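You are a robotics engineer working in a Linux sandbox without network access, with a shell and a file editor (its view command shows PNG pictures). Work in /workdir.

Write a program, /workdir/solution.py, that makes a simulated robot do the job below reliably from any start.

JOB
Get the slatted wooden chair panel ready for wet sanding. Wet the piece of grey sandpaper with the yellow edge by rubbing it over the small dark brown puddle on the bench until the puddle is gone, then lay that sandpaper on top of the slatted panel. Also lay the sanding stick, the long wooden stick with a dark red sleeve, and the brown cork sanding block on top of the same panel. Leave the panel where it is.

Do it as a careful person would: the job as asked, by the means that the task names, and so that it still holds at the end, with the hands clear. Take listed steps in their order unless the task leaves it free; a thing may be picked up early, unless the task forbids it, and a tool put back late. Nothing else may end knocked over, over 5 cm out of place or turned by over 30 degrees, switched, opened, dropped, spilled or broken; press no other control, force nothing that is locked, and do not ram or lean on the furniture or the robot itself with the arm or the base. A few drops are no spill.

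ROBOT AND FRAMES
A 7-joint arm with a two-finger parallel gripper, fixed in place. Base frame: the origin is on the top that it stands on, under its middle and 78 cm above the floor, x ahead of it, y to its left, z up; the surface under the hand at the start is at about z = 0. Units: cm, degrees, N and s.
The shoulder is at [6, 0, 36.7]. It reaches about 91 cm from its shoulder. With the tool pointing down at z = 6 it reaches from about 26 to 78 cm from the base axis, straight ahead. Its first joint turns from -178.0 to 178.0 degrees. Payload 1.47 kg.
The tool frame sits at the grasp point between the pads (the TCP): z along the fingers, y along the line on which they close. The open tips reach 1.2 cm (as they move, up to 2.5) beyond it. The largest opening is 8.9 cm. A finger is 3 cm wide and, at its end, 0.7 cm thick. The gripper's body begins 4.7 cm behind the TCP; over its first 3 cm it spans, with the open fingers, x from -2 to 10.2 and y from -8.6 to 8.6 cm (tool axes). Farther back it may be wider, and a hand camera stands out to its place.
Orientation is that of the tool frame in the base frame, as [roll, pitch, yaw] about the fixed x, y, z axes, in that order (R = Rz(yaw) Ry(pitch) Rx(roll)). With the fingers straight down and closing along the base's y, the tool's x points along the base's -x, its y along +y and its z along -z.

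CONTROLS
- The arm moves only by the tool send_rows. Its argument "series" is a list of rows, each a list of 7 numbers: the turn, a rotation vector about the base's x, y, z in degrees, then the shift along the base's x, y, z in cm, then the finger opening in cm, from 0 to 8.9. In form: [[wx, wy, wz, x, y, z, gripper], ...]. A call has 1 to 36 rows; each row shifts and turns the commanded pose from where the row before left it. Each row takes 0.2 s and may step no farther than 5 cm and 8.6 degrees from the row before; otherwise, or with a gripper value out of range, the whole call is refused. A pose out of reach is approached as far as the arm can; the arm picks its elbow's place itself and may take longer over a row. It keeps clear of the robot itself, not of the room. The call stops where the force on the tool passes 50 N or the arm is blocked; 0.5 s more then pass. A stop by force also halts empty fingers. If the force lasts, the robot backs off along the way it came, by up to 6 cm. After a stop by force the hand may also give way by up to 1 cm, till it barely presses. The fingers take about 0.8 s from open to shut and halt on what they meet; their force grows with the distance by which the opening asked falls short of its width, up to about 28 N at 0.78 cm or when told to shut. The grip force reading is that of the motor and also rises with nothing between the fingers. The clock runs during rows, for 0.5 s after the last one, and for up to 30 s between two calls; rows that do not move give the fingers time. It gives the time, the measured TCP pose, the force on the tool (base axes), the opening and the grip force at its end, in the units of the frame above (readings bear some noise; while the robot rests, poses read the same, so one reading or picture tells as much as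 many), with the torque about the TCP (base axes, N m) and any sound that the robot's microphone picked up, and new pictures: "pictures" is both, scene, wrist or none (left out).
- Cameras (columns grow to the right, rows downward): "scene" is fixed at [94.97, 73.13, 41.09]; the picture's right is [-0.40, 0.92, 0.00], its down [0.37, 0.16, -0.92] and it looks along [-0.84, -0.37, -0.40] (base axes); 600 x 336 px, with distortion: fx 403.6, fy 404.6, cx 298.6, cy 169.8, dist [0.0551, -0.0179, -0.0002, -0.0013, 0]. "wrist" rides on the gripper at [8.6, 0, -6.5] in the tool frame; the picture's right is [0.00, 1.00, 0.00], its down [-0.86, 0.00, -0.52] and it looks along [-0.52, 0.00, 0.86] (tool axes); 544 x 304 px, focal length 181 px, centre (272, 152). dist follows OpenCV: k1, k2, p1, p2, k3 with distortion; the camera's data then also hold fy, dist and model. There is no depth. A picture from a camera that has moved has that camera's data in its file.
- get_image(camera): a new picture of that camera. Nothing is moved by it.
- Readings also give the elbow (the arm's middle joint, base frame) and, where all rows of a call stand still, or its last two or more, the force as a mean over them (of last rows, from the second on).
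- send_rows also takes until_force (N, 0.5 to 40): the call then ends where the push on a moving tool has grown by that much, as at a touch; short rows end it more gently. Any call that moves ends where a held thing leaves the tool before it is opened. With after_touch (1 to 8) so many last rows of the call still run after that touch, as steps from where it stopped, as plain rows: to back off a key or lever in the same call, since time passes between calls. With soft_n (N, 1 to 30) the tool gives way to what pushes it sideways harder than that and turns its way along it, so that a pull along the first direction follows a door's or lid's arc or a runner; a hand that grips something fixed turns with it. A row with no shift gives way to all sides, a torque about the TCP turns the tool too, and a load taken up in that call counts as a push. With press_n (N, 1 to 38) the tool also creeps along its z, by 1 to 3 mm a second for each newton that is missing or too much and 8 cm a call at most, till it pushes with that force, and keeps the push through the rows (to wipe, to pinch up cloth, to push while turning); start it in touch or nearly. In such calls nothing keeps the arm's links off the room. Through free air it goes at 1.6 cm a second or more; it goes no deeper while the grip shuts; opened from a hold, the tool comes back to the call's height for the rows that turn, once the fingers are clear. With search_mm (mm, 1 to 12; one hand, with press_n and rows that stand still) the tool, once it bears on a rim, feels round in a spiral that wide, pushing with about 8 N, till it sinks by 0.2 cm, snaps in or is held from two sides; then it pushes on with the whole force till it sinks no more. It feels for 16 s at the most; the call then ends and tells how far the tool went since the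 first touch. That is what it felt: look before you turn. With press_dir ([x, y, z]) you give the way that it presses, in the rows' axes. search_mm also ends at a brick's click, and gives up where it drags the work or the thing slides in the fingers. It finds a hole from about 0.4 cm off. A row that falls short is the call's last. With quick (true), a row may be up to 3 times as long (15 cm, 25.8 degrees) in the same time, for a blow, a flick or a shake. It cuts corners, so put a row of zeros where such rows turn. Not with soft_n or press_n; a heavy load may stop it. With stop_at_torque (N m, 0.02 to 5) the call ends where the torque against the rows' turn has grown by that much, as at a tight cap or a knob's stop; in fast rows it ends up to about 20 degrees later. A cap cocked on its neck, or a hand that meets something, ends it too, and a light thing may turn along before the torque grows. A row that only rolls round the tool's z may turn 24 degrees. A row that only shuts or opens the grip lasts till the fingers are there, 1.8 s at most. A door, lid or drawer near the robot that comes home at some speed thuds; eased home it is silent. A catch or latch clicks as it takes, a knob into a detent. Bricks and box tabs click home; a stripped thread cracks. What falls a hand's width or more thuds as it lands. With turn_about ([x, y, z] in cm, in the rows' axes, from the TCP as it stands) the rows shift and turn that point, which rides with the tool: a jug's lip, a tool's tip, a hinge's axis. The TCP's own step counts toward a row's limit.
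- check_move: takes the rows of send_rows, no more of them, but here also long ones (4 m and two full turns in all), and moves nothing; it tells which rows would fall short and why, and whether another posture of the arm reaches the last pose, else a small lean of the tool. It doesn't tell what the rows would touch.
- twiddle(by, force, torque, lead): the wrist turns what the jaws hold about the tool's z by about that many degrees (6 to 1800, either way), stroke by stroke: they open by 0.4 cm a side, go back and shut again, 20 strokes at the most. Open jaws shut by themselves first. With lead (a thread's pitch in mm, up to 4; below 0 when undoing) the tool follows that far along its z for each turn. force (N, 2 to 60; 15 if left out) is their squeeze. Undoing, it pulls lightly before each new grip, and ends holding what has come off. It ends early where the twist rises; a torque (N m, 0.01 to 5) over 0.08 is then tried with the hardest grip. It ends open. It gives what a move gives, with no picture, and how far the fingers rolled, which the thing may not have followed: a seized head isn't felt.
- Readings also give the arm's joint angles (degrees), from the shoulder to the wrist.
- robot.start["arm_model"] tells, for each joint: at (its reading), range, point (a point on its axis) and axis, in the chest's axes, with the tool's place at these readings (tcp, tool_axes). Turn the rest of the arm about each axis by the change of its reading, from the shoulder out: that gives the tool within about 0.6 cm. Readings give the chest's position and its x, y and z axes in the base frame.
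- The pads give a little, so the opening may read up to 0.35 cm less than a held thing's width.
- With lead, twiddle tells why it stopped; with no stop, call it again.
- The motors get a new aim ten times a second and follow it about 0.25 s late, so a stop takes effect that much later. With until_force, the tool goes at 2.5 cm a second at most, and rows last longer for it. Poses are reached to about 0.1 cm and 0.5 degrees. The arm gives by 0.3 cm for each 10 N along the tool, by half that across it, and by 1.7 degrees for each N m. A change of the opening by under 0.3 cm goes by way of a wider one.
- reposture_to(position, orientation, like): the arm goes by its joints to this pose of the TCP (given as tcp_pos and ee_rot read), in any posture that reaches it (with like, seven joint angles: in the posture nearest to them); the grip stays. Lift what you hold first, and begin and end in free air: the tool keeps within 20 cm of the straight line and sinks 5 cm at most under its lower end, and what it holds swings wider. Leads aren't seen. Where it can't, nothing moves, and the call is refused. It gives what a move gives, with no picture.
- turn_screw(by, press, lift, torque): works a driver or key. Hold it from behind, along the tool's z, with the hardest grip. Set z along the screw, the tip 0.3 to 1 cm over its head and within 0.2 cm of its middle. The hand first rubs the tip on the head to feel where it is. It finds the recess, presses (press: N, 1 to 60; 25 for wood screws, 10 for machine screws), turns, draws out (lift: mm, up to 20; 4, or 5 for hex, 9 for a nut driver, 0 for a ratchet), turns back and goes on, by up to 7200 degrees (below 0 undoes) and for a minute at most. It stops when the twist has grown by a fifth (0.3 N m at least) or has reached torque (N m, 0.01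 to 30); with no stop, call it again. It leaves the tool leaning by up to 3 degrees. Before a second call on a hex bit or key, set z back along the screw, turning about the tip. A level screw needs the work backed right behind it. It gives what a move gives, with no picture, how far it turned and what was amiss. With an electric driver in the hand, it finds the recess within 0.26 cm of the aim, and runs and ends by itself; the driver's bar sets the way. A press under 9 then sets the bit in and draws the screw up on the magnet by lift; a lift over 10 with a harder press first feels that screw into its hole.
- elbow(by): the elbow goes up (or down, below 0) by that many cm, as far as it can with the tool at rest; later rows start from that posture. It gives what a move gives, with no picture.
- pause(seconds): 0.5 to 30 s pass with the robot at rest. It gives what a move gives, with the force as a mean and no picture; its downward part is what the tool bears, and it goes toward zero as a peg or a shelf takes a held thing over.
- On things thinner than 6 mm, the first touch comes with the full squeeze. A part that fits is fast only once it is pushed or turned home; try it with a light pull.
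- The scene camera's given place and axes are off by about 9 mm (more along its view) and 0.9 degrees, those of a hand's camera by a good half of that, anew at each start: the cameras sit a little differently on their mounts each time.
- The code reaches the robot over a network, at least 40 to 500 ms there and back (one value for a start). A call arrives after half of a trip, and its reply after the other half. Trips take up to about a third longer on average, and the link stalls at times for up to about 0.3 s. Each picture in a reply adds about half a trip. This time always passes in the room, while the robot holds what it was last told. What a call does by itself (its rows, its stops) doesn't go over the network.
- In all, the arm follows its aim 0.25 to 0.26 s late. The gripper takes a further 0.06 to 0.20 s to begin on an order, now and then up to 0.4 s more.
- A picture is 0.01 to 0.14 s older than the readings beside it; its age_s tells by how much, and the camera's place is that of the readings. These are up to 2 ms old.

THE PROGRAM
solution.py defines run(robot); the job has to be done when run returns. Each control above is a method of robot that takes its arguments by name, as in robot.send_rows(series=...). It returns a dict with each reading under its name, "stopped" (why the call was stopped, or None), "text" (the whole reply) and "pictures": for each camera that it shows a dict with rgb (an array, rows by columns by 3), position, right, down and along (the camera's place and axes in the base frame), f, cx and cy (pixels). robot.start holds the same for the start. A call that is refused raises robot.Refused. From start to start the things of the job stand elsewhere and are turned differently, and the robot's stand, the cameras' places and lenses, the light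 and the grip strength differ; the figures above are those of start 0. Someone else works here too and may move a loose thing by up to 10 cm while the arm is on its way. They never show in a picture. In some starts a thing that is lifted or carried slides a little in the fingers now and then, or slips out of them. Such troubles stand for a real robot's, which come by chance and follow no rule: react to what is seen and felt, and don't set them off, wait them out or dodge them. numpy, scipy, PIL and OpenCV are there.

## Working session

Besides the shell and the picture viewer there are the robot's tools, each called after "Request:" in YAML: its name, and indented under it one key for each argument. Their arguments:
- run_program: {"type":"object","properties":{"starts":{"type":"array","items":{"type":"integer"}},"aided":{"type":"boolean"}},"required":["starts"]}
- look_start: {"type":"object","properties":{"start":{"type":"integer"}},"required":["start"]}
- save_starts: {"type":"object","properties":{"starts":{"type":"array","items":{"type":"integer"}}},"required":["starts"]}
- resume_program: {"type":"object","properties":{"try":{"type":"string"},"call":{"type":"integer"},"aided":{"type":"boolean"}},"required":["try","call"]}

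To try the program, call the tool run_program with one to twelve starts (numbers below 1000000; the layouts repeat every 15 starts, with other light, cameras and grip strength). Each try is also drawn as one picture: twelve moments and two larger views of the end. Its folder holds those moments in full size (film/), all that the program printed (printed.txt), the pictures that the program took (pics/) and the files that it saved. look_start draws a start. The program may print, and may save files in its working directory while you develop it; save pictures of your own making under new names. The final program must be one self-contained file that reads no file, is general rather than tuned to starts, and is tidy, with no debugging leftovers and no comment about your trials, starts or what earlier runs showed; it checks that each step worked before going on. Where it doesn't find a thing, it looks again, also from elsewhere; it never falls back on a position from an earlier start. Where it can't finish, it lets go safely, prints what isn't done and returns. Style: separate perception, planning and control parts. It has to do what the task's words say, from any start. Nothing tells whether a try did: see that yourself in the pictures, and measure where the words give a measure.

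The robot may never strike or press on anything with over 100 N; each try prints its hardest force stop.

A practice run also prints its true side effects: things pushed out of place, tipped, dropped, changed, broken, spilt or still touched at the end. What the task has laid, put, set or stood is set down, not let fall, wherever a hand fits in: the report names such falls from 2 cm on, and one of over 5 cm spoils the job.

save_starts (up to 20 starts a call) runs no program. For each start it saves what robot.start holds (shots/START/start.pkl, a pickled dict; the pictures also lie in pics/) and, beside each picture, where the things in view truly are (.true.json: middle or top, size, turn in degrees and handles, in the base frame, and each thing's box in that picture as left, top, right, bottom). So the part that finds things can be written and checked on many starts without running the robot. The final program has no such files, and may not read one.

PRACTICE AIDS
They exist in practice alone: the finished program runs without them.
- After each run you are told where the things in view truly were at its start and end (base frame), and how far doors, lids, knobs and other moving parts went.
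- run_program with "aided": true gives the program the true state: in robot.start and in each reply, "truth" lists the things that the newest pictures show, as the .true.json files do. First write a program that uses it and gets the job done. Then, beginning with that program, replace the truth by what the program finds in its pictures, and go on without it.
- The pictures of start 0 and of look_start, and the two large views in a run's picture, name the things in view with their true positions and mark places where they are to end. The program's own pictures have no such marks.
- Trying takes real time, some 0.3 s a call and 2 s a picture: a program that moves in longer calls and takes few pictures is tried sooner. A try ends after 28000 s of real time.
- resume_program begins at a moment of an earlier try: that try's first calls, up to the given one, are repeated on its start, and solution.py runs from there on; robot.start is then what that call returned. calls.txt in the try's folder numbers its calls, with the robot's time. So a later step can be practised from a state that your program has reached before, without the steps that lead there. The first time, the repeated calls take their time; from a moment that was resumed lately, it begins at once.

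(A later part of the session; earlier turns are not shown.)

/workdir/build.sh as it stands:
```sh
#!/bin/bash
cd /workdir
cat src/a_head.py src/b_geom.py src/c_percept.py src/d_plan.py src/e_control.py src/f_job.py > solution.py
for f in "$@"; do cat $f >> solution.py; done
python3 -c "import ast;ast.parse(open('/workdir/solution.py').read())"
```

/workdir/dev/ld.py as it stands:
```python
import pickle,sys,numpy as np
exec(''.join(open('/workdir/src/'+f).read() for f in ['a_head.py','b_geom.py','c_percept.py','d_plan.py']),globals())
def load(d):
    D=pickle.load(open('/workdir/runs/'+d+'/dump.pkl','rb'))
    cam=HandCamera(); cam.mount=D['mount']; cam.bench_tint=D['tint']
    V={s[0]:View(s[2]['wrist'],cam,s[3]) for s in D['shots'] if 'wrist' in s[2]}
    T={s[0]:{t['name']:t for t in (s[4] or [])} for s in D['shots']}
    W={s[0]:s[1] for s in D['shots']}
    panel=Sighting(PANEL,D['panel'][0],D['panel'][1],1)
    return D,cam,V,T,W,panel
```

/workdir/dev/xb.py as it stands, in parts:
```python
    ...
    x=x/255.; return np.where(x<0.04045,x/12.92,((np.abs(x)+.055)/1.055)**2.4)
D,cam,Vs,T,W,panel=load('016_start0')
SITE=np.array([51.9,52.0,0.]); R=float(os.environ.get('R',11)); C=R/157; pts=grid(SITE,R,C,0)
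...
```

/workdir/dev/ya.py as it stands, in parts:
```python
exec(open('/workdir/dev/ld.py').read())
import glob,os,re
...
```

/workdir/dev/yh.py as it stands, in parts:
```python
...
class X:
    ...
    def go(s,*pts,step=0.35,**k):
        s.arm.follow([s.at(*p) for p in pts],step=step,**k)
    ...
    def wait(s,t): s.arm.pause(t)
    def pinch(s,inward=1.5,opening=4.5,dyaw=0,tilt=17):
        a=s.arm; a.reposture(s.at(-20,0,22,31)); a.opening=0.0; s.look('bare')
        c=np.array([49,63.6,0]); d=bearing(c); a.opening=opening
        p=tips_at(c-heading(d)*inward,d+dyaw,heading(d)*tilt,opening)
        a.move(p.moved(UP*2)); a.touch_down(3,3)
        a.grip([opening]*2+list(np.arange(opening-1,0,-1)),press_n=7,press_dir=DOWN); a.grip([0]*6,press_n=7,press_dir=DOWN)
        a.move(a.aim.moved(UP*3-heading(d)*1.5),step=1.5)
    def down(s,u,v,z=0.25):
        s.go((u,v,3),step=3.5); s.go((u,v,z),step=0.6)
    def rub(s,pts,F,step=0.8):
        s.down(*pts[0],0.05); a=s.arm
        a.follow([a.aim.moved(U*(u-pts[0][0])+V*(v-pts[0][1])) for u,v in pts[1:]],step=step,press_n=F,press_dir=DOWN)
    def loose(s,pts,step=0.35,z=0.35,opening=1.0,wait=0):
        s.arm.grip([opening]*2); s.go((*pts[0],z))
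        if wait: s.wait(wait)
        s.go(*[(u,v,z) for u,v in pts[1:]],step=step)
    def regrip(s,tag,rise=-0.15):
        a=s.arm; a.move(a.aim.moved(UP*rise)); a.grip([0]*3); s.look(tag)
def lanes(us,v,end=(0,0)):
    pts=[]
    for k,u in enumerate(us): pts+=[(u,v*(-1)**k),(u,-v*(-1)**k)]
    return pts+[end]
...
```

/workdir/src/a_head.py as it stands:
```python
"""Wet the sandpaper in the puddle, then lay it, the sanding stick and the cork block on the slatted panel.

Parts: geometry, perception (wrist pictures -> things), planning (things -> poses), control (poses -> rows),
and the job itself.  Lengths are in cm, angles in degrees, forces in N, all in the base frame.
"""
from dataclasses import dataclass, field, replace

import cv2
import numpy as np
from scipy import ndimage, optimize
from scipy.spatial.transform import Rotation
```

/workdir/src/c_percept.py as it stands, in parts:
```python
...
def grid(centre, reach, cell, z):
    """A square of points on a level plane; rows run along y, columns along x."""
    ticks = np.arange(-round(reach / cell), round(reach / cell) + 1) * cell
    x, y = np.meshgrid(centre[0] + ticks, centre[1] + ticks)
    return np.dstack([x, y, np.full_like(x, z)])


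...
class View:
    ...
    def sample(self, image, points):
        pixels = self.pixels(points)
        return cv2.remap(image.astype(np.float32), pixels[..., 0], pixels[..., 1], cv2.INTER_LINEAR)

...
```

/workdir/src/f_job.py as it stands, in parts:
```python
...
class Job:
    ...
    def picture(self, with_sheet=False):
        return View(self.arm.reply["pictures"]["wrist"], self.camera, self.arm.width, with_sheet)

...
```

Request:
run_program:
  starts: [240,255,270,285]
  aided: true

```text
start 240: the program ran to its end; ended at 370 s after 100 calls; force stops 0; side effects: sandpaper is still touched; picture: runs/023_start240/film.png
truly, at the start (base frame, cm): grey sandpaper middle [49.0, 63.6, 0.2], its own corners [[51.4, 70.0, 0.4], [44.2, 67.3, 0.2], [46.9, 57.9, 1.1], [54.2, 59.6, 0.0]], 100% lying open; slatted chair panel middle [10.0, 45.8, 1.4], turned 92.0 degrees; sanding stick middle [35.3, 51.8, 1.4], turned -82.0 degrees; sanding block middle [39.9, 16.6, 1.5], turned -8.0 degrees
truly, at the end (base frame, cm): grey sandpaper middle [39.8, 38.5, 22.4], its own corners [[42.6, 44.2, 24.6], [37.2, 40.8, 20.2], [36.1, 34.1, 21.5], [43.2, 35.5, 20.7]], 62% lying open; slatted chair panel middle [10.0, 45.8, 1.4], turned 92.0 degrees; sanding stick middle [35.3, 51.8, 1.4], turned -82.0 degrees; sanding block middle [39.9, 16.6, 1.5], turned -8.0 degrees; crumpled sandpaper scrap middle [66.6, 40.9, 0.4], its own corners [[67.4, 42.3, 0.1], [65.0, 41.5, 0.0], [65.7, 39.3, 0.0], [68.0, 40.5, 0.1]], 100% lying open; crumpled paper scrap middle [69.4, 45.5, 0.6], its own corners [[69.1, 48.9, 0.3], [65.9, 46.7, 0.4], [69.8, 42.0, 0.0], [73.3, 44.9, 0.1]], 100% lying open

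start 255: the program ran to its end; ended at 298 s after 72 calls; force stops 0; side effects: sandpaper is still touched; picture: runs/023_start255/film.png
truly, at the start (base frame, cm): grey sandpaper middle [49.0, 63.6, 0.2], its own corners [[51.4, 70.0, 0.4], [44.2, 67.3, 0.2], [46.9, 57.9, 1.1], [54.2, 59.6, 0.0]], 100% lying open; slatted chair panel middle [10.0, 45.8, 1.4], turned 92.0 degrees; sanding stick middle [35.3, 51.8, 1.4], turned -82.0 degrees; sanding block middle [39.9, 16.6, 1.5], turned -8.0 degrees; crumpled sandpaper scrap middle [66.6, 40.9, 0.4], its own corners [[67.4, 42.3, 0.1], [65.0, 41.5, 0.0], [65.7, 39.3, 0.0], [68.0, 40.5, 0.1]], 100% lying open; crumpled paper scrap middle [69.4, 45.5, 0.6], its own corners [[69.1, 48.9, 0.3], [65.9, 46.7, 0.4], [69.8, 42.0, 0.0], [73.3, 44.9, 0.1]], 100% lying open
truly, at the end (base frame, cm): grey sandpaper middle [39.6, 39.0, 23.1], its own corners [[42.5, 44.5, 24.9], [37.5, 40.9, 20.4], [36.3, 34.1, 22.8], [42.1, 37.4, 19.7]], 49% lying open; slatted chair panel middle [10.0, 45.8, 1.4], turned 92.0 degrees; sanding stick middle [35.3, 51.8, 1.4], turned -82.0 degrees; sanding block middle [39.9, 16.6, 1.5], turned -8.0 degrees; crumpled sandpaper scrap middle [66.6, 40.9, 0.4], its own corners [[67.4, 42.3, 0.1], [65.0, 41.5, 0.0], [65.7, 39.3, 0.0], [68.0, 40.5, 0.1]], 100% lying open; crumpled paper scrap middle [69.4, 45.5, 0.6], its own corners [[69.1, 48.9, 0.3], [65.9, 46.7, 0.4], [69.8, 42.0, 0.0], [73.3, 44.9, 0.1]], 100% lying open

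start 270: the program ran to its end; ended at 261 s after 87 calls; force stops 0; side effects: sandpaper is still touched; picture: runs/023_start270/film.png
truly, at the start (base frame, cm): grey sandpaper middle [49.0, 63.6, 0.2], its own corners [[51.4, 70.0, 0.4], [44.2, 67.4, 0.2], [46.9, 57.9, 1.1], [54.2, 59.6, 0.0]], 100% lying open; slatted chair panel middle [10.0, 45.8, 1.4], turned 92.0 degrees; sanding stick middle [35.3, 51.8, 1.4], turned -82.0 degrees; sanding block middle [39.9, 16.6, 1.5], turned -8.0 degrees
truly, at the end (base frame, cm): grey sandpaper middle [39.5, 38.9, 22.4], its own corners [[43.0, 44.2, 24.2], [37.0, 41.5, 20.3], [35.6, 34.6, 21.6], [42.6, 36.2, 19.8]], 61% lying open; slatted chair panel middle [10.0, 45.8, 1.4], turned 92.0 degrees; sanding stick middle [35.3, 51.8, 1.4], turned -82.0 degrees; sanding block middle [39.9, 16.6, 1.5], turned -8.0 degrees; crumpled sandpaper scrap middle [66.5, 41.0, 0.4], its own corners [[67.4, 42.4, 0.1], [65.0, 41.5, 0.0], [65.7, 39.4, 0.0], [68.0, 40.5, 0.1]], 100% lying open; crumpled paper scrap middle [69.3, 45.6, 0.6], its own corners [[69.1, 48.9, 0.3], [65.8, 46.8, 0.4], [69.8, 42.0, 0.0], [73.3, 45.0, 0.1]], 100% lying open

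start 285: the program ran to its end; ended at 352 s after 93 calls; force stops 0; side effects: sandpaper is still touched; picture: runs/023_start285/film.png
truly, at the start (base frame, cm): grey sandpaper middle [49.0, 63.6, 0.2], its own corners [[51.4, 70.0, 0.4], [44.2, 67.3, 0.2], [46.9, 57.9, 1.1], [54.2, 59.6, 0.0]], 100% lying open; slatted chair panel middle [10.0, 45.8, 1.4], turned 92.0 degrees; sanding stick middle [35.3, 51.8, 1.4], turned -82.0 degrees; sanding block middle [39.9, 16.6, 1.5], turned -8.0 degrees; crumpled sandpaper scrap middle [66.6, 40.9, 0.4], its own corners [[67.4, 42.3, 0.1], [65.0, 41.5, 0.0], [65.7, 39.3, 0.0], [68.0, 40.5, 0.1]], 100% lying open
truly, at the end (base frame, cm): grey sandpaper middle [40.0, 37.3, 22.9], its own corners [[42.8, 43.1, 23.1], [37.5, 38.4, 20.4], [36.6, 32.7, 23.0], [42.3, 34.2, 21.2]], 54% lying open; slatted chair panel middle [10.0, 45.8, 1.4], turned 92.0 degrees; sanding stick middle [35.3, 51.8, 1.4], turned -82.0 degrees; sanding block middle [39.9, 16.6, 1.5], turned -8.0 degrees; crumpled sandpaper scrap middle [66.6, 40.9, 0.4], its own corners [[67.4, 42.3, 0.1], [65.0, 41.5, 0.0], [65.7, 39.3, 0.0], [68.0, 40.5, 0.1]], 100% lying open; crumpled paper scrap middle [69.4, 45.5, 0.6], its own corners [[69.1, 48.9, 0.3], [65.9, 46.7, 0.4], [69.8, 42.0, 0.0], [73.3, 44.9, 0.1]], 100% lying open
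```

```bash
cd /workdir; python3 dev/ya.py 023
```

```text
A | L.2 w0.21 A18 38/23/14 | L.2 w0.16 A9 17/9/4 | L.2 w0.19 A11 24/15/10 | L.2 w0.21 A14 28/17/10 | L.2 w0.19 A14 30/18/11 | L.2 w0.20 A16 31/18/10 | L.2 w0.17 A16 34/20/12
B | G.2 w0.21 A19 45/32/24 | G.2 w0.23 A6 11/6/3 | G.2 w0.25 A6 11/6/3 | G.2 w0.23 A7 13/8/5 | G.2 w0.23 A9 15/8/4 | G.2 w0.23 A12 17/7/2 | G.2 w0.23 A24 32/12/2
C | Lfast w0.21 A17 40/28/20 | Lfast w0.18 A10 20/12/7 | Lfast w0.19 A10 17/9/4 | Lfast w0.22 A11 20/11/6 | Lfast w0.16 A15 26/13/6 | Lfast w0.21 A16 29/16/8 | Lfast w0.21 A18 30/16/7
D | Lwide w0.21 A25 49/29/16 | Lwide w0.15 A11 17/8/2 | Lwide w0.20 A14 24/12/6 | Lwide w0.21 A25 36/15/2 | Lwide w0.23 A19 29/13/3 | Lwide w0.18 A20 31/14/4 | Lwide w0.24 A17 27/13/4
```

View /workdir/tmp/a.png

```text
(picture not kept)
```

```bash
cd /workdir; cat > dev/y4.py <<'E'
def again(x):
    x.down(0,8); x.loose([(0,8),(0,-10)],0.16); x.regrip('again')
def A(x):
    x.pinch(); x.rub([(0,0)]+lanes([0,-1.5,1.5],2.5),2); x.loose([(0,0),(0,-3),(0,4),(0,0)],wait=3); x.wait(3); x.go((0,-10,0.35)); x.regrip('P2'); again(x)
def B(x):
    x.pinch(); x.rub([(0,0)]+lanes([0,-1.5,1.5],2.5),2); x.loose([(0,0),(0,5)],wait=3); x.go((0,-10,0.35),step=0.12); x.regrip('rubcreep'); again(x)
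def C(x):
    x.pinch(); x.rub([(-.5,0)]+lanes([-.5,-.5],2,(-.5,3)),1); x.loose([(-.5,3),(-.5,6)]); x.go((-.5,-10,0.35),step=0.08); x.regrip('short'); again(x)
VARIANTS=[A,B,C]
E
./build.sh dev/yh.py dev/y4.py
```

```text
(no output)
```

Request:
run_program:
  starts: [180,195,210,225,240,255,270,285,300]
  aided: true

```text
start 180: the program ran to its end; ended at 120 s after 37 calls; force stops 0; side effects: sandpaper is still touched; picture: runs/024_start180/film.png
truly, at the start (base frame, cm): grey sandpaper middle [49.0, 63.6, 0.2], its own corners [[51.4, 70.0, 0.4], [44.2, 67.3, 0.2], [46.9, 57.9, 1.1], [54.2, 59.6, 0.0]], 100% lying open; slatted chair panel middle [10.0, 45.8, 1.4], turned 92.0 degrees; sanding stick middle [35.3, 51.8, 1.4], turned -82.0 degrees; sanding block middle [39.9, 16.6, 1.5], turned -8.0 degrees; crumpled sandpaper scrap middle [66.6, 40.9, 0.4], its own corners [[67.4, 42.3, 0.1], [65.0, 41.5, 0.0], [65.7, 39.3, 0.0], [68.0, 40.5, 0.1]], 100% lying open; crumpled paper scrap middle [69.4, 45.5, 0.6], its own corners [[69.1, 48.9, 0.3], [65.9, 46.7, 0.4], [69.8, 42.0, 0.0], [73.3, 44.9, 0.1]], 100% lying open
truly, at the end (base frame, cm): grey sandpaper middle [39.6, 37.6, 22.5], its own corners [[43.2, 42.8, 23.9], [37.0, 40.2, 20.4], [35.9, 32.9, 21.9], [42.8, 35.0, 20.2]], 62% lying open; slatted chair panel middle [10.0, 45.8, 1.4], turned 92.0 degrees; sanding stick middle [35.3, 51.8, 1.4], turned -82.0 degrees; sanding block middle [39.9, 16.6, 1.5], turned -8.0 degrees; crumpled sandpaper scrap middle [66.6, 40.9, 0.4], its own corners [[67.4, 42.3, 0.1], [65.0, 41.5, 0.0], [65.7, 39.3, 0.0], [68.0, 40.5, 0.1]], 100% lying open; crumpled paper scrap middle [69.4, 45.5, 0.6], its own corners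 [[69.1, 48.9, 0.3], [65.9, 46.7, 0.4], [69.8, 42.0, 0.0], [73.3, 44.9, 0.1]], 100% lying open

start 195: the program ran to its end; ended at 120 s after 38 calls; force stops 0; side effects: sandpaper is still touched; picture: runs/024_start195/film.png
truly, at the start (base frame, cm): grey sandpaper middle [49.0, 63.6, 0.2], its own corners [[51.4, 70.0, 0.4], [44.2, 67.4, 0.2], [46.9, 57.9, 1.1], [54.2, 59.6, 0.0]], 100% lying open; slatted chair panel middle [10.0, 45.8, 1.4], turned 92.0 degrees; sanding stick middle [35.3, 51.8, 1.4], turned -82.0 degrees; sanding block middle [39.9, 16.6, 1.5], turned -8.0 degrees
truly, at the end (base frame, cm): grey sandpaper middle [39.6, 37.7, 22.4], its own corners [[43.1, 43.0, 24.0], [37.1, 40.2, 20.2], [36.1, 33.0, 21.6], [43.0, 34.9, 20.3]], 64% lying open; slatted chair panel middle [10.0, 45.8, 1.4], turned 92.0 degrees; sanding stick middle [35.3, 51.8, 1.4], turned -82.0 degrees; sanding block middle [39.9, 16.6, 1.5], turned -8.0 degrees; crumpled sandpaper scrap middle [66.5, 41.0, 0.4], its own corners [[67.4, 42.4, 0.1], [65.0, 41.5, 0.0], [65.7, 39.4, 0.0], [68.0, 40.5, 0.1]], 100% lying open; crumpled paper scrap middle [69.3, 45.6, 0.6], its own corners [[69.1, 48.9, 0.3], [65.8, 46.8, 0.4], [69.8, 42.0, 0.0], [73.3, 45.0, 0.1]], 100% lying open

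start 210: the program ran to its end; ended at 132 s after 39 calls; force stops 0; side effects: sandpaper is still touched; picture: runs/024_start210/film.png
truly, at the start (base frame, cm): grey sandpaper middle [49.0, 63.6, 0.2], its own corners [[51.4, 70.0, 0.4], [44.2, 67.3, 0.2], [46.9, 57.9, 1.1], [54.2, 59.6, 0.0]], 100% lying open; slatted chair panel middle [10.0, 45.8, 1.4], turned 92.0 degrees; sanding stick middle [35.3, 51.8, 1.4], turned -82.0 degrees; sanding block middle [39.9, 16.6, 1.5], turned -8.0 degrees; crumpled sandpaper scrap middle [66.6, 40.9, 0.4], its own corners [[67.4, 42.3, 0.1], [65.0, 41.5, 0.0], [65.7, 39.3, 0.0], [68.0, 40.5, 0.1]], 100% lying open
truly, at the end (base frame, cm): grey sandpaper middle [39.8, 38.3, 22.3], its own corners [[42.5, 44.0, 24.2], [37.3, 40.4, 19.9], [36.1, 33.7, 21.7], [43.0, 35.6, 19.8]], 57% lying open; slatted chair panel middle [10.0, 45.8, 1.4], turned 92.0 degrees; sanding stick middle [35.3, 51.8, 1.4], turned -82.0 degrees; sanding block middle [39.9, 16.6, 1.5], turned -8.0 degrees; crumpled sandpaper scrap middle [66.6, 40.9, 0.4], its own corners [[67.4, 42.3, 0.1], [65.0, 41.5, 0.0], [65.7, 39.3, 0.0], [68.0, 40.5, 0.1]], 100% lying open; crumpled paper scrap middle [69.4, 45.5, 0.6], its own corners [[69.1, 48.9, 0.3], [65.9, 46.7, 0.4], [69.8, 42.0, 0.0], [73.3, 44.9, 0.1]], 100% lying open

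start 225: the program ran to its end; ended at 109 s after 37 calls; force stops 0; side effects: sandpaper is still touched; picture: runs/024_start225/film.png
truly, at the start (base frame, cm): grey sandpaper middle [49.0, 63.6, 0.2], its own corners [[51.4, 70.0, 0.4], [44.2, 67.3, 0.2], [46.9, 57.9, 1.1], [54.2, 59.6, 0.0]], 100% lying open; slatted chair panel middle [10.0, 45.8, 1.4], turned 92.0 degrees; sanding stick middle [35.3, 51.8, 1.4], turned -82.0 degrees; sanding block middle [39.9, 16.6, 1.5], turned -8.0 degrees
truly, at the end (base frame, cm): grey sandpaper middle [39.9, 37.8, 22.7], its own corners [[43.0, 43.4, 23.9], [37.1, 40.0, 20.5], [36.2, 33.3, 22.1], [43.3, 35.0, 20.9]], 64% lying open; slatted chair panel middle [10.0, 45.8, 1.4], turned 92.0 degrees; sanding stick middle [35.3, 51.8, 1.4], turned -82.0 degrees; sanding block middle [39.9, 16.6, 1.5], turned -8.0 degrees; crumpled sandpaper scrap middle [66.6, 40.9, 0.4], its own corners [[67.4, 42.3, 0.1], [65.0, 41.5, 0.0], [65.7, 39.3, 0.0], [68.0, 40.5, 0.1]], 100% lying open; crumpled paper scrap middle [69.4, 45.5, 0.6], its own corners [[69.1, 48.9, 0.3], [65.9, 46.7, 0.4], [69.8, 42.0, 0.0], [73.3, 44.9, 0.1]], 100% lying open

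start 240: the program ran to its end; ended at 125 s after 38 calls; force stops 0; side effects: sandpaper is still touched; picture: runs/024_start240/film.png
truly, at the start (base frame, cm): grey sandpaper middle [49.0, 63.6, 0.2], its own corners [[51.4, 70.0, 0.4], [44.2, 67.3, 0.2], [46.9, 57.9, 1.1], [54.2, 59.6, 0.0]], 100% lying open; slatted chair panel middle [10.0, 45.8, 1.4], turned 92.0 degrees; sanding stick middle [35.3, 51.8, 1.4], turned -82.0 degrees; sanding block middle [39.9, 16.6, 1.5], turned -8.0 degrees
truly, at the end (base frame, cm): grey sandpaper middle [39.7, 37.4, 22.5], its own corners [[43.2, 42.8, 23.7], [37.1, 39.7, 20.4], [36.1, 32.8, 22.2], [42.8, 34.9, 19.9]], 58% lying open; slatted chair panel middle [10.0, 45.8, 1.4], turned 92.0 degrees; sanding stick middle [35.3, 51.8, 1.4], turned -82.0 degrees; sanding block middle [39.9, 16.6, 1.5], turned -8.0 degrees; crumpled sandpaper scrap middle [66.6, 40.9, 0.4], its own corners [[67.4, 42.3, 0.1], [65.0, 41.5, 0.0], [65.7, 39.3, 0.0], [68.0, 40.5, 0.1]], 100% lying open; crumpled paper scrap middle [69.4, 45.5, 0.6], its own corners [[69.1, 48.9, 0.3], [65.9, 46.7, 0.4], [69.8, 42.0, 0.0], [73.3, 44.9, 0.1]], 100% lying open

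start 255: the program ran to its end; ended at 134 s after 39 calls; force stops 0; side effects: sandpaper is still touched; picture: runs/024_start255/film.png
truly, at the start (base frame, cm): grey sandpaper middle [49.0, 63.6, 0.2], its own corners [[51.4, 70.0, 0.4], [44.2, 67.3, 0.2], [46.9, 57.9, 1.1], [54.2, 59.6, 0.0]], 100% lying open; slatted chair panel middle [10.0, 45.8, 1.4], turned 92.0 degrees; sanding stick middle [35.3, 51.8, 1.4], turned -82.0 degrees; sanding block middle [39.9, 16.6, 1.5], turned -8.0 degrees; crumpled sandpaper scrap middle [66.6, 40.9, 0.4], its own corners [[67.4, 42.3, 0.1], [65.0, 41.5, 0.0], [65.7, 39.3, 0.0], [68.0, 40.5, 0.1]], 100% lying open; crumpled paper scrap middle [69.4, 45.5, 0.6], its own corners [[69.1, 48.9, 0.3], [65.9, 46.7, 0.4], [69.8, 42.0, 0.0], [73.3, 44.9, 0.1]], 100% lying open
truly, at the end (base frame, cm): grey sandpaper middle [39.3, 38.3, 22.5], its own corners [[42.8, 43.7, 23.9], [36.6, 40.9, 20.4], [35.8, 33.6, 21.8], [42.6, 35.6, 20.6]], 64% lying open; slatted chair panel middle [10.0, 45.8, 1.4], turned 92.0 degrees; sanding stick middle [35.3, 51.8, 1.4], turned -82.0 degrees; sanding block middle [39.9, 16.6, 1.5], turned -8.0 degrees; crumpled sandpaper scrap middle [66.6, 40.9, 0.4], its own corners [[67.4, 42.3, 0.1], [65.0, 41.5, 0.0], [65.7, 39.3, 0.0], [68.0, 40.5, 0.1]], 100% lying open; crumpled paper scrap middle [69.4, 45.5, 0.6], its own corners [[69.1, 48.9, 0.3], [65.9, 46.7, 0.4], [69.8, 42.0, 0.0], [73.3, 44.9, 0.1]], 100% lying open

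start 270: the program ran to its end; ended at 107 s after 37 calls; force stops 0; side effects: sandpaper is still touched; picture: runs/024_start270/film.png
truly, at the start (base frame, cm): grey sandpaper middle [49.0, 63.6, 0.2], its own corners [[51.4, 70.0, 0.4], [44.2, 67.4, 0.2], [46.9, 57.9, 1.1], [54.2, 59.6, 0.0]], 100% lying open; slatted chair panel middle [10.0, 45.8, 1.4], turned 92.0 degrees; sanding stick middle [35.3, 51.8, 1.4], turned -82.0 degrees; sanding block middle [39.9, 16.6, 1.5], turned -8.0 degrees
truly, at the end (base frame, cm): grey sandpaper middle [39.6, 37.6, 22.8], its own corners [[42.6, 43.1, 24.7], [37.0, 40.0, 20.6], [35.9, 33.1, 22.0], [42.9, 34.9, 20.6]], 61% lying open; slatted chair panel middle [10.0, 45.8, 1.4], turned 92.0 degrees; sanding stick middle [35.3, 51.8, 1.4], turned -82.0 degrees; sanding block middle [39.9, 16.6, 1.5], turned -8.0 degrees; crumpled sandpaper scrap middle [66.5, 41.0, 0.4], its own corners [[67.4, 42.4, 0.1], [65.0, 41.5, 0.0], [65.7, 39.4, 0.0], [68.0, 40.5, 0.1]], 100% lying open; crumpled paper scrap middle [69.3, 45.6, 0.6], its own corners [[69.1, 48.9, 0.3], [65.8, 46.8, 0.4], [69.8, 42.0, 0.0], [73.3, 45.0, 0.1]], 100% lying open

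start 285: the program ran to its end; ended at 132 s after 38 calls; force stops 0; side effects: sandpaper is still touched; picture: runs/024_start285/film.png
truly, at the start (base frame, cm): grey sandpaper middle [49.0, 63.6, 0.2], its own corners [[51.4, 70.0, 0.4], [44.2, 67.3, 0.2], [46.9, 57.9, 1.1], [54.2, 59.6, 0.0]], 100% lying open; slatted chair panel middle [10.0, 45.8, 1.4], turned 92.0 degrees; sanding stick middle [35.3, 51.8, 1.4], turned -82.0 degrees; sanding block middle [39.9, 16.6, 1.5], turned -8.0 degrees; crumpled sandpaper scrap middle [66.6, 40.9, 0.4], its own corners [[67.4, 42.3, 0.1], [65.0, 41.5, 0.0], [65.7, 39.3, 0.0], [68.0, 40.5, 0.1]], 100% lying open
truly, at the end (base frame, cm): grey sandpaper middle [39.9, 37.5, 22.3], its own corners [[43.0, 43.0, 24.4], [37.6, 39.9, 19.9], [36.2, 32.9, 21.6], [43.1, 35.0, 19.7]], 59% lying open; slatted chair panel middle [10.0, 45.8, 1.4], turned 92.0 degrees; sanding stick middle [35.3, 51.8, 1.4], turned -82.0 degrees; sanding block middle [39.9, 16.6, 1.5], turned -8.0 degrees; crumpled sandpaper scrap middle [66.6, 40.9, 0.4], its own corners [[67.4, 42.3, 0.1], [65.0, 41.5, 0.0], [65.7, 39.3, 0.0], [68.0, 40.5, 0.1]], 100% lying open; crumpled paper scrap middle [69.4, 45.5, 0.6], its own corners [[69.1, 48.9, 0.3], [65.9, 46.7, 0.4], [69.8, 42.0, 0.0], [73.3, 44.9, 0.1]], 100% lying open

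start 300: the program ran to its end; ended at 146 s after 39 calls; force stops 0; side effects: sandpaper is still touched; picture: runs/024_start300/film.png
truly, at the start (base frame, cm): grey sandpaper middle [49.0, 63.6, 0.2], its own corners [[51.4, 70.0, 0.4], [44.2, 67.3, 0.2], [46.9, 57.9, 1.1], [54.2, 59.6, 0.0]], 100% lying open; slatted chair panel middle [10.0, 45.8, 1.4], turned 92.0 degrees; sanding stick middle [35.3, 51.8, 1.4], turned -82.0 degrees; sanding block middle [39.9, 16.6, 1.5], turned -8.0 degrees
truly, at the end (base frame, cm): grey sandpaper middle [39.9, 37.9, 22.3], its own corners [[42.8, 43.6, 23.4], [36.9, 40.0, 20.3], [36.4, 33.3, 21.8], [43.3, 35.1, 20.5]], 64% lying open; slatted chair panel middle [10.0, 45.8, 1.4], turned 92.0 degrees; sanding stick middle [35.3, 51.8, 1.4], turned -82.0 degrees; sanding block middle [39.9, 16.6, 1.5], turned -8.0 degrees; crumpled sandpaper scrap middle [66.6, 40.9, 0.4], its own corners [[67.4, 42.3, 0.1], [65.0, 41.5, 0.0], [65.7, 39.3, 0.0], [68.0, 40.5, 0.1]], 100% lying open; crumpled paper scrap middle [69.4, 45.5, 0.6], its own corners [[69.1, 48.9, 0.3], [65.9, 46.7, 0.4], [69.8, 42.0, 0.0], [73.3, 44.9, 0.1]], 100% lying open
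```

```bash
cd /workdir; sed -i 's/^n=7/n=int(os.environ.get("N",7))/' dev/ya.py; N=6 python3 dev/ya.py 024
```

```text
A | P2 w0.16 A8 14/6/2 | again w0.18 A9 18/10/6
B | rubcreep w0.17 A3 7/5/4 | again w0.17 A6 11/7/4
C | short w0.21 A8 10/3/0 | again w0.19 A8 12/5/1
A | P2 w0.17 A8 13/7/3 | again w0.18 A12 18/7/2
B | rubcreep w0.15 A4 6/2/0 | again w0.17 A2 5/3/2
C | short w0.15 A4 10/8/6 | again w0.19 A9 17/10/6
A | P2 w0.14 A6 9/3/0 | again w0.22 A8 12/5/1
B | rubcreep w0.17 A7 12/6/2 | again w0.19 A9 14/7/2
C | short w0.21 A7 13/7/4 | again w0.20 A8 13/6/3
```

View /workdir/tmp/a.png

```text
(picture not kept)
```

```bash
cd /workdir; grep -n "" runs/016_start4/log.txt | sed -n '/block/,$p' | tail -62 | head -52 | sed -E 's/^[0-9]+://; s/paper\[[^]]*\] stick\[[^]]*\]y-?[0-9]+ t[0-9]+ //; s/_run_code\///' | cut -c1-170 | grep -v "look p"; cat > /tmp/t.py <<'E'
exec(open('/workdir/dev/ld.py').read())
ims=[]
for d in ('016_start0','016_start4','016_start9'):
    D,cam,V,T,W,panel=load(d); ks=sorted(V)
    v=V[ks[-3]]; t=T[ks[-3]]
    pts=grid(panel.pos,26,0.13,3.5)
    rgb=v.sample(v.picture['rgb'],pts)[::-1,:,::-1]
    tint=v.tint-cam.bench_tint; x=v.sample(tint[...,0]-tint[...,1],pts)[::-1]
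    sp=np.abs(v.light-cv2.medianBlur(v.light,3)); sp=v.sample(cv2.GaussianBlur(sp,(0,0),3),pts)[::-1]
    ims.append(np.hstack([rgb,np.clip(x*255,0,255)[...,None].repeat(3,2),np.clip(sp*30000,0,255)[...,None].repeat(3,2)]))
cv2.imwrite('/workdir/tmp/a.png',cv2.resize(np.vstack(ims).astype(np.uint8),None,fx=.9,fy=.9,interpolation=cv2.INTER_AREA))
E
python3 /tmp/t.py
```

```text
92 t224.3 pick/move p[46.53, 50.4, 6.28] F[0.0, -0.7, 0.5] w4.54 g0.1   
93 t226.5 pick/touch_down/move p[46.38, 50.26, 2.82] F[0.5, 0.7, -0.2] w4.54 g0.1   
94 t228.2 pick/squeeze/grip p[46.38, 50.24, 2.83] F[0.0, 0.2, 0.1] w2.82 g20.7   
95 t229.6 pick/squeeze/grip p[46.38, 50.24, 2.83] F[-0.5, 0.2, 0.3] w2.82 g20.6   
96 t230.9 lay/carry p[46.36, 50.25, 7.33] F[0.4, -0.4, -0.2] w2.82 g20.5   
97 t233.8 lay/carry p[21.98, 45.7, 7.42] F[-0.3, 0.6, -0.8] w2.82 g21.2   
98 t236.3 lay/touch_down/move p[22.05, 45.77, 5.52] F[-0.9, 0.1, 0.4] w2.82 g21.1 stopped in row 9: the force on the tool changed by as much as was asked; the commanded p
99 t238.4 lay/grip p[22.04, 45.78, 5.53] F[-0.3, -0.4, -0.3] w4.43 g0.0   
100 t240.0 lay/move p[22.06, 45.57, 10.5] F[-0.5, 1.0, -1.1] w4.43 g0.2   
102 t242.7 look/grip p[20.38, 41.0, 18.94] F[0.3, 0.6, -0.1] w8.84 g0.1   block[49.0, 23.3, 1.5]y-46 t0
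104 t246.3 locate/look/grip p[44.16, 20.72, 18.83] F[-0.1, 0.1, 0.8] w8.84 g0.2   block[49.0, 23.3, 1.5]y-46 t0
106 t250.4 still_there/look/grip p[48.92, 23.11, 11.49] F[0.1, 0.3, 0.3] w7.96 g0.1   block[49.0, 23.3, 1.5]y-46 t0
107 t251.8 pick/move p[48.86, 22.91, 5.97] F[0.6, -0.2, -0.2] w7.96 g0.1   
108 t254.0 pick/touch_down/move p[48.84, 23.1, 2.39] F[0.2, 0.1, -0.2] w7.96 g0.0   
109 t256.1 pick/squeeze/grip p[48.78, 23.12, 2.45] F[0.0, 0.0, 1.7] w0.01 g15.6   
110 t257.5 pick/squeeze/grip p[48.79, 23.14, 2.45] F[-0.2, -0.6, 1.3] w0.01 g15.8   
111 t259.4 pick/grip p[48.79, 23.13, 2.42] F[0.4, -0.1, 0.5] w7.98 g0.0   
113 t263.9 locate/look/grip p[44.36, 20.66, 18.77] F[-0.6, 0.1, -0.4] w8.88 g0.0   block[52.2, 16.2, 1.5]y-44 t0
115 t267.1 locate/look/grip p[49.18, 7.35, 26.61] F[0.2, 0.1, 1.1] w8.88 g0.1   block[52.2, 16.2, 1.5]y-44 t0
117 t270.8 still_there/look/grip p[51.94, 16.15, 11.54] F[-0.3, 0.1, -0.2] w7.98 g0.0   block[52.2, 16.2, 1.5]y-44 t0
118 t272.2 pick/move p[52.14, 16.08, 5.95] F[-0.5, -0.3, 0.0] w7.98 g0.1   
119 t274.3 pick/touch_down/move p[51.82, 16.1, 2.39] F[1.1, -0.5, -0.5] w7.98 g0.1   
120 t276.0 pick/squeeze/grip p[51.82, 16.13, 2.43] F[0.7, 0.4, 0.2] w6.22 g20.6   
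121 t277.4 pick/squeeze/grip p[51.82, 16.13, 2.43] F[-1.4, -1.2, 0.0] w6.22 g20.9   
122 t278.7 lay/carry p[51.9, 16.22, 6.7] F[-0.5, 0.3, -0.3] w6.22 g20.9   
123 t281.9 lay/carry p[40.28, 28.6, 6.92] F[-0.9, 1.6, -1.1] w0.0 g16.5 stopped in row 13: the held thing left the tool; the commanded pose is now the measured on  
125 t284.8 locate/look/grip p[38.27, 26.32, 19.53] F[0.4, 0.0, 0.6] w8.86 g0.1   block[45.4, 23.5, 1.5]y-2 t0
127 t287.9 locate/look/grip p[46.1, 15.07, 27.37] F[0.1, -0.6, 0.2] w8.86 g0.1   block[45.4, 23.5, 1.5]y-2 t0
129 t291.1 still_there/look/grip p[45.11, 23.18, 11.62] F[-0.2, 0.4, -0.1] w7.95 g0.0   block[45.4, 23.5, 1.5]y-2 t0
130 t292.4 pick/move p[45.23, 23.36, 5.99] F[0.1, 0.6, 1.1] w7.95 g0.0   
131 t294.6 pick/touch_down/move p[45.17, 23.24, 2.46] F[1.0, 0.8, -0.5] w7.95 g0.0   
132 t296.5 pick/squeeze/grip p[45.16, 23.24, 2.48] F[0.1, 0.3, 0.4] w6.19 g21.5   
133 t297.9 pick/squeeze/grip p[45.16, 23.24, 2.48] F[0.1, -0.8, 0.4] w6.19 g20.8   
134 t300.2 lay/carry p[45.1, 23.34, 7.06] F[0.2, -0.8, 0.1] w0.0 g15.5 stopped in row 4: the held thing left the tool; the commanded pose is now the measured one  
136 t303.3 locate/look/grip p[41.93, 21.49, 19.26] F[0.1, 0.0, 0.0] w8.88 g0.1   block[45.2, 23.2, 1.5]y-2 t0
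138 t306.4 still_there/look/grip p[44.83, 23.23, 11.5] F[0.3, 0.3, 0.4] w8.02 g0.1   block[45.2, 23.2, 1.5]y-2 t0
139 t307.7 pick/move p[44.81, 23.25, 5.89] F[0.4, -1.2, 0.2] w8.02 g0.1   
140 t309.8 pick/touch_down/move p[44.86, 23.06, 2.38] F[-0.2, 0.5, -0.2] w8.02 g0.1   
141 t311.6 pick/squeeze/grip p[44.87, 23.1, 2.4] F[0.2, -0.1, -0.2] w6.22 g20.3   
142 t312.9 pick/squeeze/grip p[44.87, 23.1, 2.4] F[0.4, 0.0, 0.7] w6.22 g21.4   
143 t314.5 lay/carry p[44.8, 23.12, 6.89] F[0.3, 0.1, 0.1] w6.22 g20.8   
```

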